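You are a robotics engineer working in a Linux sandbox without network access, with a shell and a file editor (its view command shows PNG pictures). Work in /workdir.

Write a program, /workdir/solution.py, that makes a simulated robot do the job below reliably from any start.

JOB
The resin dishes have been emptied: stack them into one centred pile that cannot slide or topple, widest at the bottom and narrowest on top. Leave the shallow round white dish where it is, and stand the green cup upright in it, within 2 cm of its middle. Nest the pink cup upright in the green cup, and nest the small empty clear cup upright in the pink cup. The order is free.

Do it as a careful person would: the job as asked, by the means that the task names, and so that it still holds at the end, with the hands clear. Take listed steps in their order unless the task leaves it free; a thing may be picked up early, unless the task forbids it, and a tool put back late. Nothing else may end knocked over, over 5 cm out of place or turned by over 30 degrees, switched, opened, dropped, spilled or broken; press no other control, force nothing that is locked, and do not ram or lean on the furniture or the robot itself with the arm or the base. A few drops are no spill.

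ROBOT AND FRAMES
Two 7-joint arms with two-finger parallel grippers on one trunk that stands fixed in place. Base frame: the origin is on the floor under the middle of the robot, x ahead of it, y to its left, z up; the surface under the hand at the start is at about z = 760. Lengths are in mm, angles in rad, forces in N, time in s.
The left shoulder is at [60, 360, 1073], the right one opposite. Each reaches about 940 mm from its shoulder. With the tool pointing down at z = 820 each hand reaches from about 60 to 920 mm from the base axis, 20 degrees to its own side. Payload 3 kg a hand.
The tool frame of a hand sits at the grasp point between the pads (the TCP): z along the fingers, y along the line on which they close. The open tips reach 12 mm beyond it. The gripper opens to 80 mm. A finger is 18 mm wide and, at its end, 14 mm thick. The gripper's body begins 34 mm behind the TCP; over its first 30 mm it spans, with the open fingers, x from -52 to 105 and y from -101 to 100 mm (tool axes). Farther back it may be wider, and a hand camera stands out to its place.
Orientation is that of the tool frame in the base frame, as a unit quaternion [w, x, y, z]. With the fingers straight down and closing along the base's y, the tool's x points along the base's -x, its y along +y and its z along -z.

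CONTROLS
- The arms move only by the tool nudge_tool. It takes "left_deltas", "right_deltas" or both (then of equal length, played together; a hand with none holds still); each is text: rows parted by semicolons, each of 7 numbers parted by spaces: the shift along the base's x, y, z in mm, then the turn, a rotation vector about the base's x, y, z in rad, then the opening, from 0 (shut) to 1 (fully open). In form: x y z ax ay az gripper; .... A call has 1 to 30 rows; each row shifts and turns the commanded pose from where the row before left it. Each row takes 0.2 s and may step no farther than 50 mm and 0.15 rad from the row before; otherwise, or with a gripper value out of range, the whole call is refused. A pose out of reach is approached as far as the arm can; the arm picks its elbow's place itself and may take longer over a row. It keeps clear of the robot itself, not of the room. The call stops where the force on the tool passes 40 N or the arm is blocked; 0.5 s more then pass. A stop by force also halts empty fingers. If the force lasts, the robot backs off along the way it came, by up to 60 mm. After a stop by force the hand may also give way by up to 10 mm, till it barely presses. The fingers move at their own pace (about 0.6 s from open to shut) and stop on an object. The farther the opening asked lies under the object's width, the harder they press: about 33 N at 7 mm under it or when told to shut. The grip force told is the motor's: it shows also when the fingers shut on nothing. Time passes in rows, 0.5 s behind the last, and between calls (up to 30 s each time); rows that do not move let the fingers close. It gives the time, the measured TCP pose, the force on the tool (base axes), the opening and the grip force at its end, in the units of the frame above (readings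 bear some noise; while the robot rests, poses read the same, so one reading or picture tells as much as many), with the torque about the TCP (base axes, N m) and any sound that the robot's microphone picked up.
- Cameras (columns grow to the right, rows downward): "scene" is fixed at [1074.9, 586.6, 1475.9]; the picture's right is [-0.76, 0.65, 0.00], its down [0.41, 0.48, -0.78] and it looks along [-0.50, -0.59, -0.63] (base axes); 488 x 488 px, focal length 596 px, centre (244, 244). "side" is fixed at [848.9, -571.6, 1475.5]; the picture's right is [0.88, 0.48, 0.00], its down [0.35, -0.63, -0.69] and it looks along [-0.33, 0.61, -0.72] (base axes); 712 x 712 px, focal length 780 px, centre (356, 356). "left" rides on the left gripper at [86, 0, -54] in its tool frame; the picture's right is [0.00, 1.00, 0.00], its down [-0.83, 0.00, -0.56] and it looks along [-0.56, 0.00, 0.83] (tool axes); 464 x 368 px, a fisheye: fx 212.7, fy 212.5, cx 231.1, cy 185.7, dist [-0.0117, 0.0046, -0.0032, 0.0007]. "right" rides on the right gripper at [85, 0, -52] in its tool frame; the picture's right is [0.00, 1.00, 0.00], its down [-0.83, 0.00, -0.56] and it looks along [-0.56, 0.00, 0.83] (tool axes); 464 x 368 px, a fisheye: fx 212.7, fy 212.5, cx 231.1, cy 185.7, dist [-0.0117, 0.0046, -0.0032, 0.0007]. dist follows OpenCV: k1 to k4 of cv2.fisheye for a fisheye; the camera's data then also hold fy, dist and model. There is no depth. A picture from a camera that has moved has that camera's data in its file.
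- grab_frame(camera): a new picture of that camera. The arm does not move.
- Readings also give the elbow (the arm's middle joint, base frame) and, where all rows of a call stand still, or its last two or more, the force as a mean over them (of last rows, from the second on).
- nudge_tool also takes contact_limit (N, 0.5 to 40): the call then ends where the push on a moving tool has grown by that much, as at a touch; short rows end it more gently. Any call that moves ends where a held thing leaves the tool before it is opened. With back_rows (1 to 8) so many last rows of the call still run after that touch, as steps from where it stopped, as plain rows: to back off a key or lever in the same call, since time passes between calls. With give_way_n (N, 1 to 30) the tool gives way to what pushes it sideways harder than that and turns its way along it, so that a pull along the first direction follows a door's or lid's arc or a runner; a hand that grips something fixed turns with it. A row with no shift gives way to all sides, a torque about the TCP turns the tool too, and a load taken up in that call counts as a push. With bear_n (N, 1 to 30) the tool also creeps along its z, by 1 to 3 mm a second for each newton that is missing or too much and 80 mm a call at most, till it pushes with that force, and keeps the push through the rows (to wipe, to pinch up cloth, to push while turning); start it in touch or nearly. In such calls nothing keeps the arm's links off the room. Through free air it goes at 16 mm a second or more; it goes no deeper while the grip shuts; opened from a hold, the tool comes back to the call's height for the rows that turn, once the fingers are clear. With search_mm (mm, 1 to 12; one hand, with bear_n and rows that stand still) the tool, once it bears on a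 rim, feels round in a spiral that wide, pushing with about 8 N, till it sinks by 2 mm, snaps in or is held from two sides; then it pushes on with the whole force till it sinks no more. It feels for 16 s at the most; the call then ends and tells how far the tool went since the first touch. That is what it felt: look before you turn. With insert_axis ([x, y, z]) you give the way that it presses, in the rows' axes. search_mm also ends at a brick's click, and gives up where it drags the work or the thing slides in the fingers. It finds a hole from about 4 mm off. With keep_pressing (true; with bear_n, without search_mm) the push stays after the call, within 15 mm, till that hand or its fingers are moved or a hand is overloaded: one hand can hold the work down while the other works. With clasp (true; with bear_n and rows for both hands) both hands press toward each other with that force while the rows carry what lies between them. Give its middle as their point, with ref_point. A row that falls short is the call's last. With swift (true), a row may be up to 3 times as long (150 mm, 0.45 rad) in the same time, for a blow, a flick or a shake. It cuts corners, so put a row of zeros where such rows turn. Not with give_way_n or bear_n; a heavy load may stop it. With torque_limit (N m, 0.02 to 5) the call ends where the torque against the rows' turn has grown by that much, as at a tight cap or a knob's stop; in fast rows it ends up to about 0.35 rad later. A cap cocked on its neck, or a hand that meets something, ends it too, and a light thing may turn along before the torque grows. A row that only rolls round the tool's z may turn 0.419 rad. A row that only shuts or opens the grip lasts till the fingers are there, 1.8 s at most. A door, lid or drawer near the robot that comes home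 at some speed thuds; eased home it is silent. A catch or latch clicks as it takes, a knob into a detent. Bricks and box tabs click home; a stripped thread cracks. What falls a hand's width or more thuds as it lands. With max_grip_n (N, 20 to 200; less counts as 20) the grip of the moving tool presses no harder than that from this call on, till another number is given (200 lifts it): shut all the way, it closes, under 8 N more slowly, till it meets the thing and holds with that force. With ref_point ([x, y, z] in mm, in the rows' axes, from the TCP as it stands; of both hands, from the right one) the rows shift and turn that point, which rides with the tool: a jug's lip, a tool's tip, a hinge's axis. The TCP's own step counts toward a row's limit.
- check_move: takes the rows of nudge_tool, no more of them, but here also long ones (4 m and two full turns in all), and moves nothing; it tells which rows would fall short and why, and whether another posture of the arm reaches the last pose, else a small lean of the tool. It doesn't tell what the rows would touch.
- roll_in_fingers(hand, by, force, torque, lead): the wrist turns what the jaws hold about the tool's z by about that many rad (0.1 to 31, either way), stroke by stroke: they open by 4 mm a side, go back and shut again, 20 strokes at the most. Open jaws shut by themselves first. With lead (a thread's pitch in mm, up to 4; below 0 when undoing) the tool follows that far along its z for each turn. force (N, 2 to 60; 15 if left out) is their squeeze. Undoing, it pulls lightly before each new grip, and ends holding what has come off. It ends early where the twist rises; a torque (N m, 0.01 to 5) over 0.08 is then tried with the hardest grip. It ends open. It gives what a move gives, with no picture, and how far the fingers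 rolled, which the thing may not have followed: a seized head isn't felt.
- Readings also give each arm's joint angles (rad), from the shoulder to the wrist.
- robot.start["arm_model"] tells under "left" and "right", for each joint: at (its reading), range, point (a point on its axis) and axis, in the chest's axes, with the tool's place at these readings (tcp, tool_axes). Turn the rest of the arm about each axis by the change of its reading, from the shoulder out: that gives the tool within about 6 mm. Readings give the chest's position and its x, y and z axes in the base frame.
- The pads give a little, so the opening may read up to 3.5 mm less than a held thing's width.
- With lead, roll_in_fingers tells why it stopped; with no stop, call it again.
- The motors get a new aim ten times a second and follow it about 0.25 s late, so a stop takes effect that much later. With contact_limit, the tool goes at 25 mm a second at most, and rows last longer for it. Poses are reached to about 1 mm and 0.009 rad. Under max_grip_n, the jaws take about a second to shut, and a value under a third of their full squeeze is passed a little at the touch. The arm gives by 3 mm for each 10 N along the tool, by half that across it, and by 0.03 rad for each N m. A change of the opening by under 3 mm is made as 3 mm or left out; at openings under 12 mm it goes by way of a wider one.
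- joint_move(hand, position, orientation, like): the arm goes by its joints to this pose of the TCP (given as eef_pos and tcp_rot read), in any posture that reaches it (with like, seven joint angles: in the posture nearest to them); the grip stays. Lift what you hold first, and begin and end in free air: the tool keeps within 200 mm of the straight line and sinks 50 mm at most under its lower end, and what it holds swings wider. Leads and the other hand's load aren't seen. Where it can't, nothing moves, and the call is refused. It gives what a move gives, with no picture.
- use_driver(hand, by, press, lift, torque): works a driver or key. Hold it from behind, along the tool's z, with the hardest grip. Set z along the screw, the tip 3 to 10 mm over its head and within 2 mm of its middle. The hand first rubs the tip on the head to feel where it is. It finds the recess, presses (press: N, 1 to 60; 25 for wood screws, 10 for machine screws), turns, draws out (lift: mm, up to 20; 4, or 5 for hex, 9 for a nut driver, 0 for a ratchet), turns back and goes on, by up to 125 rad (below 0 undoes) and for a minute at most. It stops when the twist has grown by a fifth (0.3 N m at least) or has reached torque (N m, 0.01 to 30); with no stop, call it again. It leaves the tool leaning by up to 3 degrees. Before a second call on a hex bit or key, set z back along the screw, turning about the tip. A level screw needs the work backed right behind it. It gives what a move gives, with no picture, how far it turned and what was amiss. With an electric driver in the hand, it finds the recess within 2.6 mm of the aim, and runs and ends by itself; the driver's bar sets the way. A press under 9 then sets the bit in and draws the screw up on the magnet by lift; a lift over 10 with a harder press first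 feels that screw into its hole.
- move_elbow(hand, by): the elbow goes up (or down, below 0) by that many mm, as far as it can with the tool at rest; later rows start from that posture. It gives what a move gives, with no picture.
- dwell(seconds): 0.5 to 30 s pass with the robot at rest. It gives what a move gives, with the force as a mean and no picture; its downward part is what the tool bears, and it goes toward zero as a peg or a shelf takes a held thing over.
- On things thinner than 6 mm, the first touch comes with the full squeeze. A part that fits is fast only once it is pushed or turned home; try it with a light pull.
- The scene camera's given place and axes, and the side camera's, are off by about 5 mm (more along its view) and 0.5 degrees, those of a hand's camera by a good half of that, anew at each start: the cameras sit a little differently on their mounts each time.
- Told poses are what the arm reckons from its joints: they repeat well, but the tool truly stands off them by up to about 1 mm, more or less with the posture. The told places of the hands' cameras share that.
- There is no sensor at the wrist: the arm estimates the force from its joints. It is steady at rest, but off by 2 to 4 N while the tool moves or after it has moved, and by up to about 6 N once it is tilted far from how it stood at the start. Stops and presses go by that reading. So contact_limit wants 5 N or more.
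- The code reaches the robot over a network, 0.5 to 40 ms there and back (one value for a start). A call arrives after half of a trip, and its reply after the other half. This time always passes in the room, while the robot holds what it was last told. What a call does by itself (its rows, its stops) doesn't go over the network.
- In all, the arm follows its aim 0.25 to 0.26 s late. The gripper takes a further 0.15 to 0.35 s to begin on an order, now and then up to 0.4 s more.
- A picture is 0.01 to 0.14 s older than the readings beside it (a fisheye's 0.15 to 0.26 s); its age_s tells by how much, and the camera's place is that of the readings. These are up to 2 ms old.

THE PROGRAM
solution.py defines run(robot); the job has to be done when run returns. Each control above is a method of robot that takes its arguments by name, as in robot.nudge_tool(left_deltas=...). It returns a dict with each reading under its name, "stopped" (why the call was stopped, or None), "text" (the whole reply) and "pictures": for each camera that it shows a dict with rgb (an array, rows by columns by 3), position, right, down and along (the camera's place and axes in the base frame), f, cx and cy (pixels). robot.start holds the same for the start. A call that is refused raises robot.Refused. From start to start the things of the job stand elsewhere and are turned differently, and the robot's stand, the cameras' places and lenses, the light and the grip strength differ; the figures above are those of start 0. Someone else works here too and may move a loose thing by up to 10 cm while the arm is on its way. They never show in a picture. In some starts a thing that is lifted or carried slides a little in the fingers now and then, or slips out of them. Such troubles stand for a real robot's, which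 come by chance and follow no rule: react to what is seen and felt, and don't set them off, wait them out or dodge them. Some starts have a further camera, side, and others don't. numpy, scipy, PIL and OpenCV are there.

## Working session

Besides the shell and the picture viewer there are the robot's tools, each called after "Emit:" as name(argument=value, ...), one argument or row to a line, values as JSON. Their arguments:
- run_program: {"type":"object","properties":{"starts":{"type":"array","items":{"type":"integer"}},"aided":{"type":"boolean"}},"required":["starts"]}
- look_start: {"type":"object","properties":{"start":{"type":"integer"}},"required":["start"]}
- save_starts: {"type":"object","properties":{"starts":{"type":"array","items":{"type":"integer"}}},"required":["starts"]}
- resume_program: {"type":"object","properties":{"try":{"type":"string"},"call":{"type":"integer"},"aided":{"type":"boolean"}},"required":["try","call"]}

Start 0 reads:
time: 0.0
left_eef_pos: [535.6, 179.2, 1037.5]
left_tcp_rot: [0.001, 0.001, 1.0, 0.0]
left_ft_force: [0.0, 0.0, 0.0]
left_ft_torque: [0.0, 0.0, 0.0]
left_grip_width: 80.0
left_grip_force: 0.0
left_joint angles: [0.257, -0.079, 0.105, 2.253, 0.01, 0.963, 0.354]
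left_elbow: [113.0, 337.0, 1393.9]
right_eef_pos: [592.0, -253.4, 1028.8]
right_tcp_rot: [0.001, 0.0, 1.0, 0.0]
right_ft_force: [0.0, 0.0, 0.0]
right_ft_torque: [0.0, 0.0, 0.0]
right_grip_width: 80.0
right_grip_force: 0.1
right_joint angles: [0.115, 0.03, 0.082, 2.147, -0.003, 0.965, 0.201]
right_elbow: [150.0, -343.0, 1386.0]
chest position: [-0.0, -0.1, 1072.9]
chest axes: [[1.0, -0.0002, 0.0], [0.0002, 1.0, 0.0], [0.0, 0.0, 1.0]]
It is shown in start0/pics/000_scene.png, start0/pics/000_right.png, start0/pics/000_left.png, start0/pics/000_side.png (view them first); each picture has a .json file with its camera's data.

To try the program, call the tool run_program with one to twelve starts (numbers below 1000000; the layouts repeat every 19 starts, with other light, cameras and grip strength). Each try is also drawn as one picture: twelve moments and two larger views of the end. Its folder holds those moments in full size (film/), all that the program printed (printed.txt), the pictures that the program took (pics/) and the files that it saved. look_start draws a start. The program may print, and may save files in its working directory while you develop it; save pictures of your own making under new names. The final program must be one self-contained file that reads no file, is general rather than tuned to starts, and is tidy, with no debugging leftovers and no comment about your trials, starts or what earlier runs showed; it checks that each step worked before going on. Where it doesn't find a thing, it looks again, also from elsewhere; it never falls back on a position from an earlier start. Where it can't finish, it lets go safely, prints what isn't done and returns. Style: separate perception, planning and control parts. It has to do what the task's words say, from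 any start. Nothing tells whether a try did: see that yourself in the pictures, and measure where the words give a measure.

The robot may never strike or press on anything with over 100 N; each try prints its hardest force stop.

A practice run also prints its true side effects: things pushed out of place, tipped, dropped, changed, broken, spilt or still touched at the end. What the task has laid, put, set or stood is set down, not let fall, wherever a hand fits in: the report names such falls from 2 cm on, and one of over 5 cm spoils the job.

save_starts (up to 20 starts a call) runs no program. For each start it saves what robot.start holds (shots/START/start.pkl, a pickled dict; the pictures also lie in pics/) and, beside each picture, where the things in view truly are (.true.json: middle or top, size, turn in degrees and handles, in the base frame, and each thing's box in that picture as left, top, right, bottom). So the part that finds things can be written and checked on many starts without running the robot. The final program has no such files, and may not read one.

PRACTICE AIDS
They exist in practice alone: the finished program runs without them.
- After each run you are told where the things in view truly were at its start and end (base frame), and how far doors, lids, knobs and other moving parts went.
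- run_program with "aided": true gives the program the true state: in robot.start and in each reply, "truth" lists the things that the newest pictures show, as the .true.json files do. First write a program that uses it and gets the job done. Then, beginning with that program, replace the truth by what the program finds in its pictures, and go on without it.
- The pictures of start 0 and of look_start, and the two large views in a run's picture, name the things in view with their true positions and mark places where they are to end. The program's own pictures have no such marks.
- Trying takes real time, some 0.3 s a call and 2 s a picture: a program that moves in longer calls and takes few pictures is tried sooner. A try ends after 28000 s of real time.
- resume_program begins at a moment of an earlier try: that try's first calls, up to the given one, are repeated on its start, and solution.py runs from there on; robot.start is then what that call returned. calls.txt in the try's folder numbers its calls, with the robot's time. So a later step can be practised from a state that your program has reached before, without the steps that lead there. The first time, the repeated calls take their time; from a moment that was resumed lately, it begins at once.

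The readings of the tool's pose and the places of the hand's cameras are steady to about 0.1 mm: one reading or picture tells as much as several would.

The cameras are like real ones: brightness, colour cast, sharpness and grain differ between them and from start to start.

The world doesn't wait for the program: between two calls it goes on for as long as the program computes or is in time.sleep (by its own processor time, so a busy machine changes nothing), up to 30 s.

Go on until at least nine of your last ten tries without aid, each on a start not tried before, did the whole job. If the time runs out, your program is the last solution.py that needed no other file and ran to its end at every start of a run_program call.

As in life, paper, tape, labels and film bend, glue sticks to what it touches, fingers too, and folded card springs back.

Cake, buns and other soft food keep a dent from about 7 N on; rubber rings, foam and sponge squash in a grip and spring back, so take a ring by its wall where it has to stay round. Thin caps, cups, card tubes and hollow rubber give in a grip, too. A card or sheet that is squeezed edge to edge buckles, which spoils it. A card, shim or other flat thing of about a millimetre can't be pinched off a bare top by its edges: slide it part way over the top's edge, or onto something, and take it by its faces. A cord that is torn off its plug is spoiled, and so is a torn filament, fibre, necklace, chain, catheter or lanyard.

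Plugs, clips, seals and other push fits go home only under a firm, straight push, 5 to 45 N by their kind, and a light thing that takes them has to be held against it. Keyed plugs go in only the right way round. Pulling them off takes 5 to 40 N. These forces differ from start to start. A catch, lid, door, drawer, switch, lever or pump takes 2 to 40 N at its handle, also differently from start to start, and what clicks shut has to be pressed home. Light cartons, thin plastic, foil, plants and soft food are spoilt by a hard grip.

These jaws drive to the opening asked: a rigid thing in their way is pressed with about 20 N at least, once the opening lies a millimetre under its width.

```bash
cd /workdir; ls -laR . | head -50; cat start0/pics/*.json; nproc; free -g; python3 -c "import cv2, scipy, numpy; print(cv2.__version__, scipy.__version__, numpy.__version__)"; python3 --version; pip list 2>/dev/null
```

```text
.:
total 16
drwxr-xr-x  4 agent agent 4096 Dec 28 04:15 .
drwxr-xr-x 22 root  root  4096 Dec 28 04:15 ..
drwxr-xr-x  2 agent agent 4096 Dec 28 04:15 pics
drwxr-xr-x  3 agent agent 4096 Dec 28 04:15 start0

./pics:
total 8
drwxr-xr-x 2 agent agent 4096 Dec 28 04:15 .
drwxr-xr-x 4 agent agent 4096 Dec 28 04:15 ..

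./start0:
total 12
drwxr-xr-x 3 agent agent 4096 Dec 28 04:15 .
drwxr-xr-x 4 agent agent 4096 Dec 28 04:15 ..
drwxr-xr-x 2 agent agent 4096 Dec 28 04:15 pics

./start0/pics:
total 1596
drwxr-xr-x 2 agent agent   4096 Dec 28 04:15 .
drwxr-xr-x 3 agent agent   4096 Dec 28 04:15 ..
-rw-r--r-- 1 agent agent    268 Jan  1  1970 000_left.json
-rw-r--r-- 1 agent agent 236064 Jan  1  1970 000_left.png
-rw-r--r-- 1 agent agent    268 Jan  1  1970 000_right.json
-rw-r--r-- 1 agent agent 223240 Jan  1  1970 000_right.png
-rw-r--r-- 1 agent agent    196 Jan  1  1970 000_scene.json
-rw-r--r-- 1 agent agent 394845 Jan  1  1970 000_scene.png
-rw-r--r-- 1 agent agent    194 Jan  1  1970 000_side.json
-rw-r--r-- 1 agent agent 748061 Jan  1  1970 000_side.png
{"position": [449.1, 178.0, 1090.7], "right": [-0.0004, 1.0, -0.0003], "down": [0.8256, 0.0006, 0.5642], "along": [0.5642, 0.0, -0.8256], "f": 212.7, "cx": 231.1, "cy": 185.7, "fy": 212.5, "dist": [-0.0117, 0.0046, -0.0032, 0.0007], "model": "fisheye", "age_s": 0.179}{"position": [506.8, -254.3, 1081.3], "right": [-0.0011, 1.0, 0.0005], "down": [0.826, 0.0006, 0.5637], "along": [0.5637, 0.001, -0.826], "f": 212.7, "cx": 231.1, "cy": 185.7, "fy": 212.5, "dist": [-0.0117, 0.0046, -0.0032, 0.0007], "model": "fisheye", "age_s": 0.175}{"position": [1074.9, 586.6, 1475.9], "right": [-0.7627, 0.6467, 0.0], "down": [0.408, 0.4812, -0.7759], "along": [-0.5018, -0.5918, -0.6309], "f": 596.1, "cx": 244.0, "cy": 244.0, "age_s": 0.079}{"position": [848.9, -571.6, 1475.5], "right": [0.8767, 0.481, 0.0], "down": [0.347, -0.6324, -0.6925], "along": [-0.3331, 0.6071, -0.7214], "f": 779.6, "cx": 356.0, "cy": 356.0, "age_s": 0.072}2
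               total        used        free      shared  buff/cache   available
Mem:               3           0           3           0           0           3
Swap:              0           0           0
4.12.0 1.16.1 2.3.5
Python 3.13.15
```

View /workdir/start0/pics/000_scene.png

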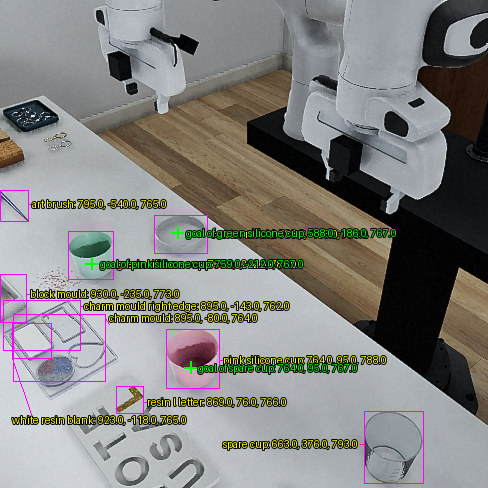

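View /workdir/start0/pics/000_side.png

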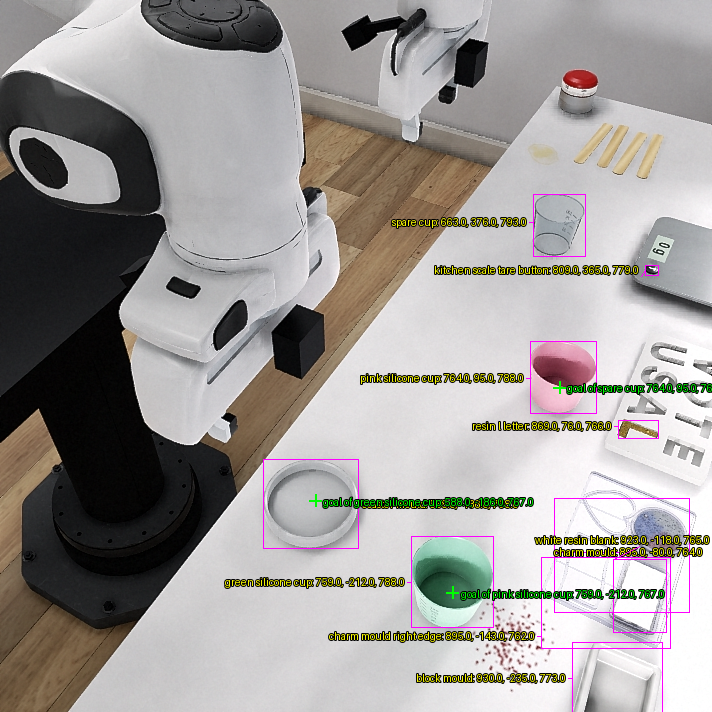

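View /workdir/start0/pics/000_left.png

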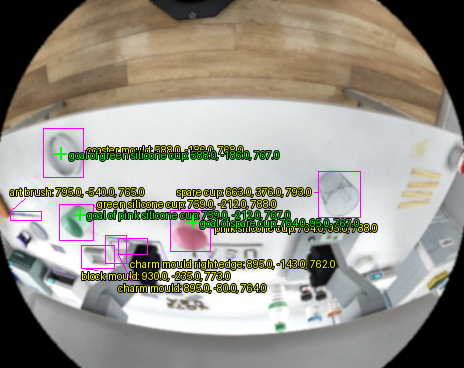

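View /workdir/start0/pics/000_right.png

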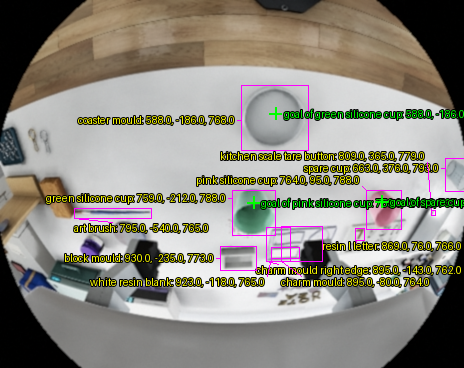

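Emit:
save_starts(
  starts=[0,1,2,3,4,5,6,7,8,9,10,11,12,13,14,15,16,17,18,19],
)

```text
shots/0: start.pkl, pics/000_scene.true.json, pics/000_right.true.json, pics/000_left.true.json, pics/000_side.true.json
shots/1: start.pkl, pics/000_scene.true.json, pics/000_right.true.json, pics/000_left.true.json, pics/000_side.true.json
shots/2: start.pkl, pics/000_scene.true.json, pics/000_right.true.json, pics/000_left.true.json, pics/000_side.true.json
shots/3: start.pkl, pics/000_scene.true.json, pics/000_right.true.json, pics/000_left.true.json, pics/000_side.true.json
shots/4: start.pkl, pics/000_scene.true.json, pics/000_right.true.json, pics/000_left.true.json, pics/000_side.true.json
shots/5: start.pkl, pics/000_scene.true.json, pics/000_right.true.json, pics/000_left.true.json, pics/000_side.true.json
shots/6: start.pkl, pics/000_scene.true.json, pics/000_right.true.json, pics/000_left.true.json, pics/000_side.true.json
shots/7: start.pkl, pics/000_scene.true.json, pics/000_right.true.json, pics/000_left.true.json, pics/000_side.true.json
shots/8: start.pkl, pics/000_scene.true.json, pics/000_right.true.json, pics/000_left.true.json, pics/000_side.true.json
shots/9: start.pkl, pics/000_scene.true.json, pics/000_right.true.json, pics/000_left.true.json, pics/000_side.true.json
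shots/10: start.pkl, pics/000_scene.true.json, pics/000_right.true.json, pics/000_left.true.json, pics/000_side.true.json
shots/11: start.pkl, pics/000_scene.true.json, pics/000_right.true.json, pics/000_left.true.json, pics/000_side.true.json
shots/12: start.pkl, pics/000_scene.true.json, pics/000_right.true.json, pics/000_left.true.json, pics/000_side.true.json
shots/13: start.pkl, pics/000_scene.true.json, pics/000_right.true.json, pics/000_left.true.json, pics/000_side.true.json
shots/14: start.pkl, pics/000_scene.true.json, pics/000_right.true.json, pics/000_left.true.json, pics/000_side.true.json
shots/15: start.pkl, pics/000_scene.true.json, pics/000_right.true.json, pics/000_left.true.json, pics/000_side.true.json
shots/16: start.pkl, pics/000_scene.true.json, pics/000_right.true.json, pics/000_left.true.json, pics/000_side.true.json
shots/17: start.pkl, pics/000_scene.true.json, pics/000_right.true.json, pics/000_left.true.json, pics/000_side.true.json
shots/18: start.pkl, pics/000_scene.true.json, pics/000_right.true.json, pics/000_left.true.json, pics/000_side.true.json
shots/19: start.pkl, pics/000_scene.true.json, pics/000_right.true.json, pics/000_left.true.json, pics/000_side.true.json
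```

```bash
cd /workdir; ls shots/0 shots/0/pics; cat shots/0/pics/000_right.true.json; echo; python3 -c "
import pickle
d=pickle.load(open('shots/0/start.pkl','rb'))
for k,v in d.items():
    if k=='pictures':
        for c,p in v.items():
            print(c,{a:(b if a!='rgb' else b.shape) for a,b in p.items()})
    else: print(k,repr(v))
"
```

```text
shots/0:
pics
start.pkl

shots/0/pics:
000_left.json
000_left.png
000_left.true.json
000_right.json
000_right.png
000_right.true.json
000_scene.json
000_scene.png
000_scene.true.json
000_side.json
000_side.png
000_side.true.json
{"time_s": 0.0, "things": [{"name": "green silicone cup", "centre": [759.0, -212.0, 788.0], "size": [76.0, 74.0, 55.0], "yaw": -10.0, "tilt": 0, "foot_top_z": [760.0, 815.0], "box": [232, 190, 275, 235]}, {"name": "coaster mould", "centre": [588.0, -186.0, 768.0], "size": [100.0, 100.0, 17.0], "yaw": 0.0, "tilt": 0, "foot_top_z": [760.0, 777.0], "box": [241, 85, 308, 150]}, {"name": "pink silicone cup", "centre": [764.0, 95.0, 788.0], "size": [76.0, 74.0, 55.0], "yaw": -70.0, "tilt": 0, "foot_top_z": [760.0, 815.0], "box": [366, 190, 401, 229]}, {"name": "spare cup", "centre": [663.0, 376.0, 793.0], "size": [70.0, 68.0, 65.0], "yaw": 154.0, "tilt": 0, "foot_top_z": [760.0, 825.0], "box": [445, 158, 469, 191]}, {"name": "charm mould right edge", "centre": [895.0, -143.0, 762.0], "moves": "turns", "axis": [1.0, 0.0, 0.0], "pivot": [895.0, -120.0, 760.0], "now": -0.0, "shut_open": [0.0, 80.0], "box": [266, 227, 290, 261]}, {"name": "kitchen scale tare button", "centre": [809.0, 365.0, 779.0], "handles": [[809.0, 365.0, 781.0]], "moves": "slides", "axis": [0.0, 0.0, -1.0], "now": -0.0, "shut_open": [0.0, 2.0], "box": [431, 210, 435, 215]}, {"name": "block mould", "centre": [930.0, -235.0, 773.0], "size":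 [85.0, 62.0, 26.0], "yaw": -86.0, "tilt": 0, "foot_top_z": [760.0, 786.0], "box": [220, 246, 256, 270]}, {"name": "resin l letter", "centre": [869.0, 76.0, 766.0], "size": [27.0, 40.0, 6.0], "yaw": -90.0, "tilt": 0, "foot_top_z": [762.0, 769.0], "box": [355, 228, 364, 240]}, {"name": "charm mould", "centre": [895.0, -80.0, 764.0], "size": [80.0, 115.0, 8.0], "yaw": -90.0, "tilt": 0, "foot_top_z": [760.0, 767.0], "box": [281, 226, 322, 261]}, {"name": "white resin blank", "centre": [923.0, -118.0, 765.0], "size": [66.0, 35.0, 4.0], "yaw": -90.0, "tilt": 0, "foot_top_z": [763.0, 767.0], "box": [271, 247, 299, 258]}, {"name": "art brush", "centre": [795.0, -540.0, 765.0], "size": [225.0, 9.0, 10.0], "yaw": -88.0, "tilt": 0, "foot_top_z": [760.0, 770.0], "box": [74, 208, 151, 218]}]}
stopped None
text 'time: 0.0\nleft_eef_pos: [535.6, 179.2, 1037.5]\nleft_tcp_rot: [0.001, 0.001, 1.0, 0.0]\nleft_ft_force: [0.0, 0.0, 0.0]\nleft_ft_torque: [0.0, 0.0, 0.0]\nleft_grip_width: 80.0\nleft_grip_force: 0.0\nleft_joint angles: [0.257, -0.079, 0.105, 2.253, 0.01, 0.963, 0.354]\nleft_elbow: [113.0, 337.0, 1393.9]\nright_eef_pos: [592.0, -253.4, 1028.8]\nright_tcp_rot: [0.001, 0.0, 1.0, 0.0]\nright_ft_force: [0.0, 0.0, 0.0]\nright_ft_torque: [0.0, 0.0, 0.0]\nright_grip_width: 80.0\nright_grip_force: 0.1\nright_joint angles: [0.115, 0.03, 0.082, 2.147, -0.003, 0.965, 0.201]\nright_elbow: [150.0, -343.0, 1386.0]\nchest position: [-0.0, -0.1, 1072.9]\nchest axes: [[1.0, -0.0002, 0.0], [0.0002, 1.0, 0.0], [0.0, 0.0, 1.0]]'
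time 0.0
left_eef_pos [535.6, 179.2, 1037.5]
left_tcp_rot [0.001, 0.001, 1.0, 0.0]
left_ft_force [0.0, 0.0, 0.0]
left_ft_torque [0.0, 0.0, 0.0]
left_grip_width 80.0
left_grip_force 0.0
left_joint angles [0.257, -0.079, 0.105, 2.253, 0.01, 0.963, 0.354]
left_elbow [113.0, 337.0, 1393.9]
right_eef_pos [592.0, -253.4, 1028.8]
right_tcp_rot [0.001, 0.0, 1.0, 0.0]
right_ft_force [0.0, 0.0, 0.0]
right_ft_torque [0.0, 0.0, 0.0]
right_grip_width 80.0
right_grip_force 0.1
right_joint angles [0.115, 0.03, 0.082, 2.147, -0.003, 0.965, 0.201]
right_elbow [150.0, -343.0, 1386.0]
chest position [-0.0, -0.1, 1072.9]
chest axes [[1.0, -0.0002, 0.0], [0.0002, 1.0, 0.0], [0.0, 0.0, 1.0]]
scene {'position': array([1074.9,  586.6, 1475.9]), 'right': array([-0.7627,  0.6467,  0.    ]), 'down': array([ 0.408 ,  0.4812, -0.7759]), 'along': array([-0.5018, -0.5918, -0.6309]), 'f': 596.1, 'cx': 244.0, 'cy': 244.0, 'age_s': 0.079, 'rgb': (488, 488, 3)}
right {'position': array([ 506.8, -254.3, 1081.3]), 'right': array([-1.1e-03,  1.0e+00,  5.0e-04]), 'down': array([8.260e-01, 6.000e-04, 5.637e-01]), 'along': array([ 0.5637,  0.001 , -0.826 ]), 'f': 212.7, 'cx': 231.1, 'cy': 185.7, 'fy': 212.5, 'dist': array([-0.0117,  0.0046, -0.0032,  0.0007]), 'model': 'fisheye', 'age_s': 0.175, 'rgb': (368, 464, 3)}
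left {'position': array([ 449.1,  178. , 1090.7]), 'right': array([-4.e-04,  1.e+00, -3.e-04]), 'down': array([8.256e-01, 6.000e-04, 5.642e-01]), 'along': array([ 0.5642,  0.    , -0.8256]), 'f': 212.7, 'cx': 231.1, 'cy': 185.7, 'fy': 212.5, 'dist': array([-0.0117,  0.0046, -0.0032,  0.0007]), 'model': 'fisheye', 'age_s': 0.179, 'rgb': (368, 464, 3)}
side {'position': array([ 848.9, -571.6, 1475.5]), 'right': array([0.8767, 0.481 , 0.    ]), 'down': array([ 0.347 , -0.6324, -0.6925]), 'along': array([-0.3331,  0.6071, -0.7214]), 'f': 779.6, 'cx': 356.0, 'cy': 356.0, 'age_s': 0.072, 'rgb': (712, 712, 3)}
arm_model {'left': {'at': [0.25709, -0.07889, 0.10472, 2.25392, 0.0103, 0.96395, 0.35517], 'range': [[-2.86234, 2.86234], [-1.72788, 1.72788], [-2.86234, 2.86234], [0.10472, 3.03687], [-2.86234, 2.86234], [-0.57596, 3.12414], [-3.64774, 2.07694]], 'point': [[60.0, 360.0, 0.0], [60.0, 360.0, 0.0], [35.9, 366.3, 315.0], [112.8, 337.2, 321.5], [452.6, 210.0, 171.0], [452.6, 210.0, 171.0], [535.3, 179.2, 64.2]], 'axis': [[0.0, 0.0, -1.0], [0.2543, 0.9671, 0.0], [0.0762, -0.02, -0.9969], [0.3538, 0.9353, 0.0082], [-0.7711, 0.2866, 0.5686], [0.3483, 0.9374, -0.0002], [-0.0018, 0.0009, 1.0]], 'slides': [False, False, False, False, False, False, False], 'tcp': [535.5, 179.2, -35.8], 'tool_axes': [[-1.0, 0.0007, -0.0018], [0.0007, 1.0, -0.0009], [0.0018, -0.0009, -1.0]]}, 'right': {'at': [0.11572, 0.02897, 0.08273, 2.14693, -0.00349, 0.96499, 0.20036], 'range': [[-2.86234, 2.86234], [-1.72788, 1.72788], [-2.86234, 2.86234], [0.10472, 3.03687], [-2.86234, 2.86234], [-0.57596, 3.12414], [-3.64774, 2.07694]], 'point': [[60.0, -360.0, 0.0], [60.0, -360.0, 0.0], [69.1, -358.9, 315.9], [149.9, -342.7, 313.5], [505.5, -270.8, 163.0], [505.5, -270.8, 163.0], [591.8, -253.3, 56.0]], 'axis':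 [[0.0, 0.0, 1.0], [-0.1155, 0.9933, 0.0], [0.0288, 0.0033, 0.9996], [-0.1972, 0.9804, 0.0024], [0.8061, 0.1636, -0.5687], [-0.1992, 0.98, -0.0005], [0.0009, -0.0003, -1.0]], 'slides': [False, False, False, False, False, False, False], 'tcp': [591.9, -253.3, -44.0], 'tool_axes': [[-1.0, -0.0001, -0.0009], [-0.0001, 1.0, -0.0003], [0.0009, -0.0003, -1.0]]}}
```

```bash
cd /workdir; cat > tt.py <<'E'
import pickle, json, glob
def truth(s):
    out={}
    for f in glob.glob(f'shots/{s}/pics/*.true.json'):
        cam=f.split('_')[-1].split('.')[0]
        for t in json.load(open(f))['things']:
            o=out.setdefault(t['name'],dict(t,cams=[]))
            o['cams'].append(cam)
    return out
if __name__=='__main__':
  for s in range(20):
    d=pickle.load(open(f'shots/{s}/start.pkl','rb'))
    print(s,list(d['pictures']),d['left_eef_pos'],d['right_eef_pos'],d['chest position'], [ (c,d['pictures'][c]['position'].tolist(), d['pictures'][c]['f'], d['pictures'][c]['rgb'].shape) for c in ('scene','side') if c in d['pictures']])
    T=truth(s)
    for n in ('coaster mould','green silicone cup','pink silicone cup','spare cup'):
        t=T.get(n)
        print('   ',n,t and (t['centre'],t['size'],t['yaw'],t['foot_top_z'],t['cams']))
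    print('     others',[(n,[int(x) for x in t['centre']]) for n,t in T.items() if n not in ('coaster mould','green silicone cup','pink silicone cup','spare cup')])
E
python3 tt.py
```

```text
0 ['scene', 'right', 'left', 'side'] [535.6, 179.2, 1037.5] [592.0, -253.4, 1028.8] [-0.0, -0.1, 1072.9] [('scene', [1074.9, 586.6, 1475.9], 596.1, (488, 488, 3)), ('side', [848.9, -571.6, 1475.5], 779.6, (712, 712, 3))]
    coaster mould ([588.0, -186.0, 768.0], [100.0, 100.0, 17.0], 0.0, [760.0, 777.0], ['side', 'scene', 'right', 'left'])
    green silicone cup ([759.0, -212.0, 788.0], [76.0, 74.0, 55.0], -10.0, [760.0, 815.0], ['side', 'scene', 'right', 'left'])
    pink silicone cup ([764.0, 95.0, 788.0], [76.0, 74.0, 55.0], -70.0, [760.0, 815.0], ['side', 'scene', 'right', 'left'])
    spare cup ([663.0, 376.0, 793.0], [70.0, 68.0, 65.0], 154.0, [760.0, 825.0], ['side', 'scene', 'right', 'left'])
     others [('charm mould right edge', [895, -143, 762]), ('kitchen scale tare button', [809, 365, 779]), ('block mould', [930, -235, 773]), ('resin l letter', [869, 76, 766]), ('charm mould', [895, -80, 764]), ('white resin blank', [923, -118, 765]), ('art brush', [795, -540, 765])]
1 ['scene', 'right', 'left', 'side'] [634.7, 113.9, 1103.5] [561.6, -402.5, 1107.0] [0.1, -0.1, 1073.0] [('scene', [851.5, -673.8, 1550.8], 476.3, (488, 488, 3)), ('side', [437.5, 768.2, 1451.7], 767.2, (712, 712, 3))]
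    coaster mould ([560.0, -175.0, 768.0], [100.0, 100.0, 17.0], 91.0, [760.0, 777.0], ['side', 'scene', 'right', 'left'])
    green silicone cup ([694.0, -395.0, 788.0], [76.0, 74.0, 55.0], 63.0, [760.0, 815.0], ['side', 'scene', 'right', 'left'])
    pink silicone cup ([528.0, 31.0, 788.0], [76.0, 74.0, 55.0], -144.0, [760.0, 815.0], ['side', 'scene', 'right', 'left'])
    spare cup ([556.0, 335.0, 793.0], [70.0, 68.0, 65.0], 135.0, [760.0, 825.0], ['side', 'scene', 'right', 'left'])
     others [('resin l letter', [819, 27, 766]), ('letter mould', [845, 100, 765]), ('letter mould left edge', [843, 166, 765]), ('kitchen scale tare button', [759, 315, 779]), ('letter mould right edge', [844, 32, 765]), ('art brush', [745, -590, 765]), ('charm mould left edge', [845, -68, 762])]
2 ['scene', 'right', 'left', 'side'] [502.2, 130.1, 1113.7] [506.7, -272.1, 1095.3] [-0.1, -0.0, 1073.2] [('scene', [1189.2, 277.3, 1367.9], 553.6, (488, 488, 3)), ('side', [813.8, -613.8, 1537.2], 723.8, (712, 712, 3))]
    coaster mould ([606.0, -322.0, 768.0], [100.0, 100.0, 17.0], -146.0, [760.0, 777.0], ['side', 'scene', 'right', 'left'])
    green silicone cup ([566.0, -157.0, 788.0], [76.0, 74.0, 55.0], -43.0, [760.0, 815.0], ['side', 'scene', 'right', 'left'])
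    pink silicone cup ([692.0, -23.0, 788.0], [76.0, 74.0, 55.0], -23.0, [760.0, 815.0], ['side', 'scene', 'right', 'left'])
    spare cup ([685.0, 224.0, 793.0], [70.0, 68.0, 65.0], -101.0, [760.0, 825.0], ['side', 'scene', 'right', 'left'])
     others []
3 ['scene', 'right', 'left', 'side'] [546.2, 131.1, 1044.3] [457.8, -266.2, 1068.4] [0.1, 0.0, 1073.1] [('scene', [44.7, -567.9, 1345.7], 517.9, (488, 488, 3)), ('side', [1224.8, -281.4, 1345.7], 709.8, (712, 712, 3))]
    coaster mould ([679.0, -74.0, 768.0], [100.0, 100.0, 17.0], 4.0, [760.0, 777.0], ['side', 'scene', 'right', 'left'])
    green silicone cup ([645.0, -314.0, 788.0], [76.0, 74.0, 55.0], 178.0, [760.0, 815.0], ['side', 'scene', 'right', 'left'])
    pink silicone cup ([563.0, 20.0, 788.0], [76.0, 74.0, 55.0], 179.0, [760.0, 815.0], ['side', 'scene', 'right', 'left'])
    spare cup ([716.0, 244.0, 793.0], [70.0, 68.0, 65.0], -146.0, [760.0, 825.0], ['side', 'scene', 'right', 'left'])
     others [('resin l letter', [869, 26, 766]), ('letter mould left edge', [893, 166, 765]), ('letter mould', [895, 100, 765])]
4 ['scene', 'right', 'left', 'side'] [604.2, 267.2, 1125.1] [570.6, -231.6, 1105.9] [0.1, 0.1, 1073.0] [('scene', [400.3, 629.0, 1533.1], 634.6, (488, 488, 3)), ('side', [1061.0, 105.0, 1597.6], 787.6, (712, 712, 3))]
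    coaster mould ([631.0, -240.0, 768.0], [100.0, 100.0, 17.0], 74.0, [760.0, 777.0], ['side', 'scene', 'right', 'left'])
    green silicone cup ([570.0, -95.0, 788.0], [76.0, 74.0, 55.0], -86.0, [760.0, 815.0], ['side', 'scene', 'right', 'left'])
    pink silicone cup ([593.0, 281.0, 788.0], [76.0, 74.0, 55.0], -174.0, [760.0, 815.0], ['side', 'scene', 'right', 'left'])
    spare cup ([545.0, 111.0, 793.0], [70.0, 68.0, 65.0], -115.0, [760.0, 825.0], ['side', 'scene', 'right', 'left'])
     others []
5 ['scene', 'right', 'left', 'side'] [531.3, 240.9, 1129.1] [360.8, -652.7, 1046.1] [-0.1, 0.1, 1073.2] [('scene', [887.8, -852.9, 1496.7], 451.9, (488, 488, 3)), ('side', [758.3, 796.1, 1758.2], 916.1, (712, 712, 3))]
    coaster mould ([541.0, 5.0, 768.0], [100.0, 100.0, 17.0], 26.0, [760.0, 777.0], ['side', 'scene', 'right', 'left'])
    green silicone cup ([695.0, -316.0, 788.0], [76.0, 74.0, 55.0], -112.0, [760.0, 815.0], ['side', 'scene', 'right', 'left'])
    pink silicone cup ([505.0, 160.0, 788.0], [76.0, 74.0, 55.0], 4.0, [760.0, 815.0], ['side', 'scene', 'right', 'left'])
    spare cup ([646.0, 235.0, 793.0], [70.0, 68.0, 65.0], -124.0, [760.0, 825.0], ['side', 'scene', 'right', 'left'])
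     others [('silver key clip', [555, -711, 762]), ('brass key clip', [545, -756, 762]), ('key ring', [514, -874, 766]), ('oval flag charm', [682, -841, 912]), ('fittings tray', [545, -890, 768]), ('sanding block', [700, -735, 775])]
6 ['scene', 'right', 'left', 'side'] [573.5, 138.5, 1135.6] [525.9, -303.0, 1088.2] [-0.1, 0.1, 1073.1] [('scene', [1042.4, 507.1, 1424.6], 646.2, (488, 488, 3)), ('side', [1235.1, -217.4, 1424.4], 818.7, (712, 712, 3))]
    coaster mould ([615.0, -101.0, 768.0], [100.0, 100.0, 17.0], -76.0, [760.0, 777.0], ['side', 'scene', 'right', 'left'])
    green silicone cup ([593.0, -255.0, 788.0], [76.0, 74.0, 55.0], -105.0, [760.0, 815.0], ['side', 'scene', 'right', 'left'])
    pink silicone cup ([803.0, -15.0, 788.0], [76.0, 74.0, 55.0], 17.0, [760.0, 815.0], ['side', 'scene', 'right', 'left'])
    spare cup ([601.0, 262.0, 793.0], [70.0, 68.0, 65.0], 73.0, [760.0, 825.0], ['side', 'scene', 'right', 'left'])
     others []
7 ['scene', 'right', 'left', 'side'] [334.4, 37.7, 1123.4] [510.4, -361.7, 1029.5] [-0.1, -0.0, 1073.1] [('scene', [937.4, -455.9, 1650.3], 505.9, (488, 488, 3)), ('side', [832.0, 367.9, 1531.1], 731.3, (712, 712, 3))]
    coaster mould ([583.0, -237.0, 768.0], [100.0, 100.0, 17.0], -125.0, [760.0, 777.0], ['side', 'scene', 'right', 'left'])
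    green silicone cup ([574.0, -517.0, 788.0], [76.0, 74.0, 55.0], -81.0, [760.0, 815.0], ['side', 'scene', 'right', 'left'])
    pink silicone cup ([610.0, 30.0, 788.0], [76.0, 74.0, 55.0], -165.0, [760.0, 815.0], ['side', 'scene', 'right', 'left'])
    spare cup ([593.0, 150.0, 793.0], [70.0, 68.0, 65.0], -82.0, [760.0, 825.0], ['side', 'scene', 'right', 'left'])
     others [('art brush', [745, -590, 765]), ('silver key clip', [555, -711, 762])]
8 ['scene', 'right', 'left', 'side'] [631.6, 131.1, 1046.2] [527.8, -307.2, 1099.3] [0.0, -0.0, 1073.1] [('scene', [977.5, -529.8, 1575.1], 510.8, (488, 488, 3)), ('side', [1011.2, 70.5, 1643.0], 753.9, (712, 712, 3))]
    coaster mould ([717.0, -66.0, 768.0], [100.0, 100.0, 17.0], 174.0, [760.0, 777.0], ['side', 'scene', 'right', 'left'])
    green silicone cup ([594.0, -442.0, 788.0], [76.0, 74.0, 55.0], 53.0, [760.0, 815.0], ['side', 'scene', 'right', 'left'])
    pink silicone cup ([591.0, 56.0, 788.0], [76.0, 74.0, 55.0], 137.0, [760.0, 815.0], ['side', 'scene', 'right', 'left'])
    spare cup ([653.0, 185.0, 793.0], [70.0, 68.0, 65.0], -29.0, [760.0, 825.0], ['side', 'scene', 'right', 'left'])
     others [('resin l letter', [819, 77, 766]), ('letter mould', [845, 150, 765]), ('letter mould right edge', [844, 82, 765]), ('letter mould left edge', [843, 216, 765]), ('kitchen scale tare button', [759, 365, 779]), ('charm mould left edge', [845, -18, 762]), ('round flag charm', [872, -38, 765]), ('charm mould', [845, -80, 764]), ('white resin blank', [873, -118, 765]), ('charm mould right edge', [845, -143, 762])]
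9 ['scene', 'right', 'left', 'side'] [640.0, 116.8, 1076.2] [531.2, -353.7, 1096.7] [-0.0, 0.1, 1073.1] [('scene', [1173.3, -600.9, 1445.7], 426.0, (488, 488, 3)), ('side', [1041.9, 416.0, 1610.3], 641.7, (712, 712, 3))]
    coaster mould ([763.0, -343.0, 768.0], [100.0, 100.0, 17.0], 40.0, [760.0, 777.0], ['side', 'scene', 'right', 'left'])
    green silicone cup ([604.0, -469.0, 788.0], [76.0, 74.0, 55.0], -175.0, [760.0, 815.0], ['side', 'scene', 'right', 'left'])
    pink silicone cup ([673.0, 60.0, 788.0], [76.0, 74.0, 55.0], -124.0, [760.0, 815.0], ['side', 'scene', 'right', 'left'])
    spare cup ([760.0, 340.0, 793.0], [70.0, 68.0, 65.0], 87.0, [760.0, 825.0], ['side', 'scene', 'right', 'left'])
     others [('resin l letter', [919, 77, 766]), ('letter mould right edge', [944, 82, 765]), ('letter mould', [945, 150, 765]), ('letter mould left edge', [943, 216, 765])]
10 ['scene', 'right', 'left', 'side'] [538.5, 200.7, 1072.5] [539.4, -241.6, 1037.3] [-0.2, 0.0, 1073.0] [('scene', [1084.4, 110.8, 1537.2], 482.9, (488, 488, 3)), ('side', [957.3, 704.2, 1779.3], 978.1, (712, 712, 3))]
    coaster mould ([590.0, -56.0, 768.0], [100.0, 100.0, 17.0], 51.0, [760.0, 777.0], ['side', 'scene', 'right', 'left'])
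    green silicone cup ([566.0, -311.0, 788.0], [76.0, 74.0, 55.0], 26.0, [760.0, 815.0], ['side', 'scene', 'right', 'left'])
    pink silicone cup ([576.0, 85.0, 788.0], [76.0, 74.0, 55.0], 152.0, [760.0, 815.0], ['side', 'scene', 'right', 'left'])
    spare cup ([633.0, 291.0, 793.0], [70.0, 68.0, 65.0], 178.0, [760.0, 825.0], ['side', 'scene', 'right', 'left'])
     others [('kitchen scale tare button', [759, 365, 779]), ('charm mould right edge', [845, -143, 762]), ('resin l letter', [819, 76, 766]), ('block mould', [880, -235, 773]), ('letter mould left edge', [843, 216, 765]), ('letter mould', [845, 150, 765]), ('charm mould', [845, -80, 764]), ('white resin blank', [873, -118, 765])]
11 ['scene', 'right', 'left', 'side'] [569.8, 160.7, 1072.7] [626.5, -272.6, 1032.0] [-0.0, -0.1, 1073.0] [('scene', [1120.4, 4.8, 1618.6], 510.7, (488, 488, 3)), ('side', [825.1, -599.7, 1442.7], 698.9, (712, 712, 3))]
    coaster mould ([611.0, -74.0, 768.0], [100.0, 100.0, 17.0], -65.0, [760.0, 777.0], ['side', 'scene', 'right', 'left'])
    green silicone cup ([615.0, -226.0, 788.0], [76.0, 74.0, 55.0], -107.0, [760.0, 815.0], ['side', 'scene', 'right', 'left'])
    pink silicone cup ([822.0, -29.0, 788.0], [76.0, 74.0, 55.0], 109.0, [760.0, 815.0], ['side', 'scene', 'right', 'left'])
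    spare cup ([748.0, 312.0, 793.0], [70.0, 68.0, 65.0], 135.0, [760.0, 825.0], ['side', 'scene', 'right', 'left'])
     others [('charm mould right edge', [945, -143, 762]), ('block mould', [980, -235, 773]), ('art brush', [845, -540, 765])]
12 ['scene', 'right', 'left', 'side'] [548.4, 141.2, 1134.9] [610.2, -253.1, 1030.3] [-0.0, 0.1, 1073.0] [('scene', [1005.2, -314.4, 1607.7], 516.2, (488, 488, 3)), ('side', [952.1, 542.7, 1440.8], 714.1, (712, 712, 3))]
    coaster mould ([606.0, -46.0, 768.0], [100.0, 100.0, 17.0], -9.0, [760.0, 777.0], ['side', 'scene', 'right', 'left'])
    green silicone cup ([615.0, -314.0, 788.0], [76.0, 74.0, 55.0], 51.0, [760.0, 815.0], ['side', 'scene', 'right', 'left'])
    pink silicone cup ([724.0, 82.0, 788.0], [76.0, 74.0, 55.0], 173.0, [760.0, 815.0], ['side', 'scene', 'right', 'left'])
    spare cup ([738.0, 276.0, 793.0], [70.0, 68.0, 65.0], 144.0, [760.0, 825.0], ['side', 'scene', 'right', 'left'])
     others [('charm mould right edge', [945, -193, 762]), ('charm mould', [945, -130, 764])]
13 ['scene', 'right', 'left', 'side'] [498.4, 165.5, 1031.1] [634.6, -209.6, 1122.1] [0.0, 0.2, 1073.3] [('scene', [1117.4, -859.8, 1589.4], 670.4, (488, 488, 3)), ('side', [1120.8, 669.0, 1806.4], 978.1, (712, 712, 3))]
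    coaster mould ([766.0, -75.0, 768.0], [100.0, 100.0, 17.0], 6.0, [760.0, 777.0], ['side', 'scene', 'right', 'left'])
    green silicone cup ([660.0, -288.0, 788.0], [76.0, 74.0, 55.0], 58.0, [760.0, 815.0], ['side', 'scene', 'right', 'left'])
    pink silicone cup ([760.0, 158.0, 788.0], [76.0, 74.0, 55.0], -83.0, [760.0, 815.0], ['side', 'scene', 'right', 'left'])
    spare cup ([704.0, 314.0, 793.0], [70.0, 68.0, 65.0], -58.0, [760.0, 825.0], ['side', 'scene', 'right', 'left'])
     others [('kitchen scale tare button', [809, 365, 779]), ('charm mould right edge', [895, -143, 762])]
14 ['scene', 'right', 'left', 'side'] [541.2, 138.7, 1052.0] [561.4, -267.2, 1135.1] [-0.4, 0.1, 1073.1] [('scene', [1014.3, -581.4, 1444.8], 547.3, (488, 488, 3)), ('side', [1090.5, 120.6, 1618.1], 722.7, (712, 712, 3))]
    coaster mould ([577.0, -79.0, 768.0], [100.0, 100.0, 17.0], -173.0, [760.0, 777.0], ['side', 'scene', 'right', 'left'])
    green silicone cup ([726.0, -310.0, 788.0], [76.0, 74.0, 55.0], -65.0, [760.0, 815.0], ['side', 'scene', 'right', 'left'])
    pink silicone cup ([758.0, 28.0, 788.0], [76.0, 74.0, 55.0], -35.0, [760.0, 815.0], ['side', 'scene', 'right', 'left'])
    spare cup ([582.0, 240.0, 793.0], [70.0, 68.0, 65.0], -35.0, [760.0, 825.0], ['side', 'scene', 'right', 'left'])
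     others [('kitchen scale tare button', [809, 315, 779]), ('resin l letter', [869, 26, 766])]
15 ['scene', 'right', 'left', 'side'] [557.1, 204.6, 1086.5] [642.4, -200.6, 1123.4] [0.0, 0.0, 1073.0] [('scene', [1142.2, 489.7, 1871.0], 670.4, (488, 488, 3)), ('side', [1076.5, -215.2, 1525.4], 882.0, (712, 712, 3))]
    coaster mould ([611.0, -160.0, 768.0], [100.0, 100.0, 17.0], -21.0, [760.0, 777.0], ['side', 'scene', 'right', 'left'])
    green silicone cup ([749.0, -114.0, 788.0], [76.0, 74.0, 55.0], -147.0, [760.0, 815.0], ['side', 'scene', 'right', 'left'])
    pink silicone cup ([778.0, 105.0, 788.0], [76.0, 74.0, 55.0], -4.0, [760.0, 815.0], ['side', 'scene', 'right', 'left'])
    spare cup ([662.0, 308.0, 793.0], [70.0, 68.0, 65.0], -147.0, [760.0, 825.0], ['side', 'scene', 'right', 'left'])
     others [('kitchen scale tare button', [859, 315, 779])]
16 ['scene', 'right', 'left', 'side'] [662.5, 115.6, 1040.1] [429.8, -284.4, 1130.6] [0.0, -0.3, 1072.8] [('scene', [1117.6, -616.6, 1810.8], 670.4, (488, 488, 3)), ('side', [549.3, -665.4, 1556.3], 722.3, (712, 712, 3))]
    coaster mould ([533.0, -139.0, 768.0], [100.0, 100.0, 17.0], -165.0, [760.0, 777.0], ['side', 'scene', 'right', 'left'])
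    green silicone cup ([495.0, -351.0, 788.0], [76.0, 74.0, 55.0], -16.0, [760.0, 815.0], ['side', 'scene', 'right', 'left'])
    pink silicone cup ([534.0, 146.0, 788.0], [76.0, 74.0, 55.0], 108.0, [760.0, 815.0], ['side', 'scene', 'right', 'left'])
    spare cup ([701.0, 79.0, 793.0], [70.0, 68.0, 65.0], -116.0, [760.0, 825.0], ['side', 'scene', 'right', 'left'])
     others [('resin l letter', [819, 76, 766]), ('letter mould right edge', [844, 82, 765]), ('letter mould', [845, 150, 765]), ('letter mould left edge', [843, 216, 765]), ('charm mould left edge', [845, -18, 762]), ('kitchen scale tare button', [759, 365, 779]), ('round flag charm', [872, -38, 765]), ('charm mould', [845, -80, 764]), ('white resin blank', [873, -118, 765]), ('charm mould right edge', [845, -143, 762]), ('lid', [1020, 320, 903]), ('kitchen scale', [845, 420, 769])]
17 ['scene', 'right', 'left', 'side'] [517.6, 207.5, 1097.6] [501.2, -265.9, 1061.3] [0.2, -0.0, 1073.0] [('scene', [1123.4, -388.5, 1579.0], 519.8, (488, 488, 3)), ('side', [574.4, 664.8, 1632.0], 607.7, (712, 712, 3))]
    coaster mould ([808.0, -7.0, 768.0], [100.0, 100.0, 17.0], 2.0, [760.0, 777.0], ['side', 'scene', 'right', 'left'])
    green silicone cup ([719.0, -325.0, 788.0], [76.0, 74.0, 55.0], 167.0, [760.0, 815.0], ['side', 'scene', 'right', 'left'])
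    pink silicone cup ([626.0, 129.0, 788.0], [76.0, 74.0, 55.0], 21.0, [760.0, 815.0], ['side', 'scene', 'right', 'left'])
    spare cup ([722.0, 435.0, 793.0], [70.0, 68.0, 65.0], 89.0, [760.0, 825.0], ['side', 'scene', 'right', 'left'])
     others []
18 ['scene', 'right', 'left', 'side'] [472.1, 202.7, 1089.3] [659.4, -226.2, 1119.5] [-0.1, -0.0, 1072.9] [('scene', [942.2, -501.1, 1538.6], 494.4, (488, 488, 3)), ('side', [950.4, 275.4, 1612.5], 720.7, (712, 712, 3))]
    coaster mould ([644.0, 29.0, 768.0], [100.0, 100.0, 17.0], 153.0, [760.0, 777.0], ['side', 'scene', 'right', 'left'])
    green silicone cup ([695.0, -319.0, 788.0], [76.0, 74.0, 55.0], 94.0, [760.0, 815.0], ['side', 'scene', 'right', 'left'])
    pink silicone cup ([593.0, 183.0, 788.0], [76.0, 74.0, 55.0], 164.0, [760.0, 815.0], ['side', 'scene', 'right', 'left'])
    spare cup ([743.0, 220.0, 793.0], [70.0, 68.0, 65.0], 10.0, [760.0, 825.0], ['side', 'scene', 'right', 'left'])
     others [('block mould', [930, -185, 773]), ('charm mould right edge', [895, -93, 762])]
19 ['scene', 'right', 'left', 'side'] [499.3, 172.7, 1126.7] [596.3, -249.4, 1118.6] [-0.1, 0.1, 1072.9] [('scene', [1094.3, 634.8, 1402.7], 599.5, (488, 488, 3)), ('side', [1126.7, -436.2, 1402.5], 775.8, (712, 712, 3))]
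    coaster mould ([588.0, -186.0, 768.0], [100.0, 100.0, 17.0], 0.0, [760.0, 777.0], ['side', 'scene', 'right', 'left'])
    green silicone cup ([759.0, -212.0, 788.0], [76.0, 74.0, 55.0], -10.0, [760.0, 815.0], ['side', 'scene', 'right', 'left'])
    pink silicone cup ([764.0, 95.0, 788.0], [76.0, 74.0, 55.0], -70.0, [760.0, 815.0], ['side', 'scene', 'right', 'left'])
    spare cup ([663.0, 376.0, 793.0], [70.0, 68.0, 65.0], 154.0, [760.0, 825.0], ['side', 'scene', 'right', 'left'])
     others []
```

```bash
cd /workdir; cat > mont.py <<'E'
import cv2, numpy as np, sys
def mont(files, out, cols=4, size=488, labels=None):
    ims=[]
    for i,f in enumerate(files):
        im=cv2.imread(f) if isinstance(f,str) else f
        h,w=im.shape[:2]
        im=cv2.resize(im,(size,int(round(size*h/w))),interpolation=cv2.INTER_AREA if size<w else cv2.INTER_CUBIC)
        if labels: cv2.putText(im,str(labels[i]),(4,16),0,0.55,(0,0,255),2)
        ims.append(im)
    H=max(i.shape[0] for i in ims)
    ims=[np.pad(i,((0,H-i.shape[0]),(0,0),(0,0))) for i in ims]
    while len(ims)%cols: ims.append(np.zeros_like(ims[0]))
    cv2.imwrite(out,np.vstack([np.hstack(ims[r:r+cols]) for r in range(0,len(ims),cols)]))
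E
mkdir -p v; python3 -c "
from mont import mont
mont([f'shots/{s}/pics/000_scene.png' for s in range(12)],'v/a.png',4,440,list(range(12)))
mont([f'shots/{s}/pics/000_scene.png' for s in range(12,20)],'v/b.png',4,440,list(range(12,20)))
mont([f'shots/{s}/pics/000_{c}.png' for s in range(6) for c in ('right','left')],'v/c.png',4,464,[s for s in range(6) for c in 'ab'])
"
```

```text
(no output)
```

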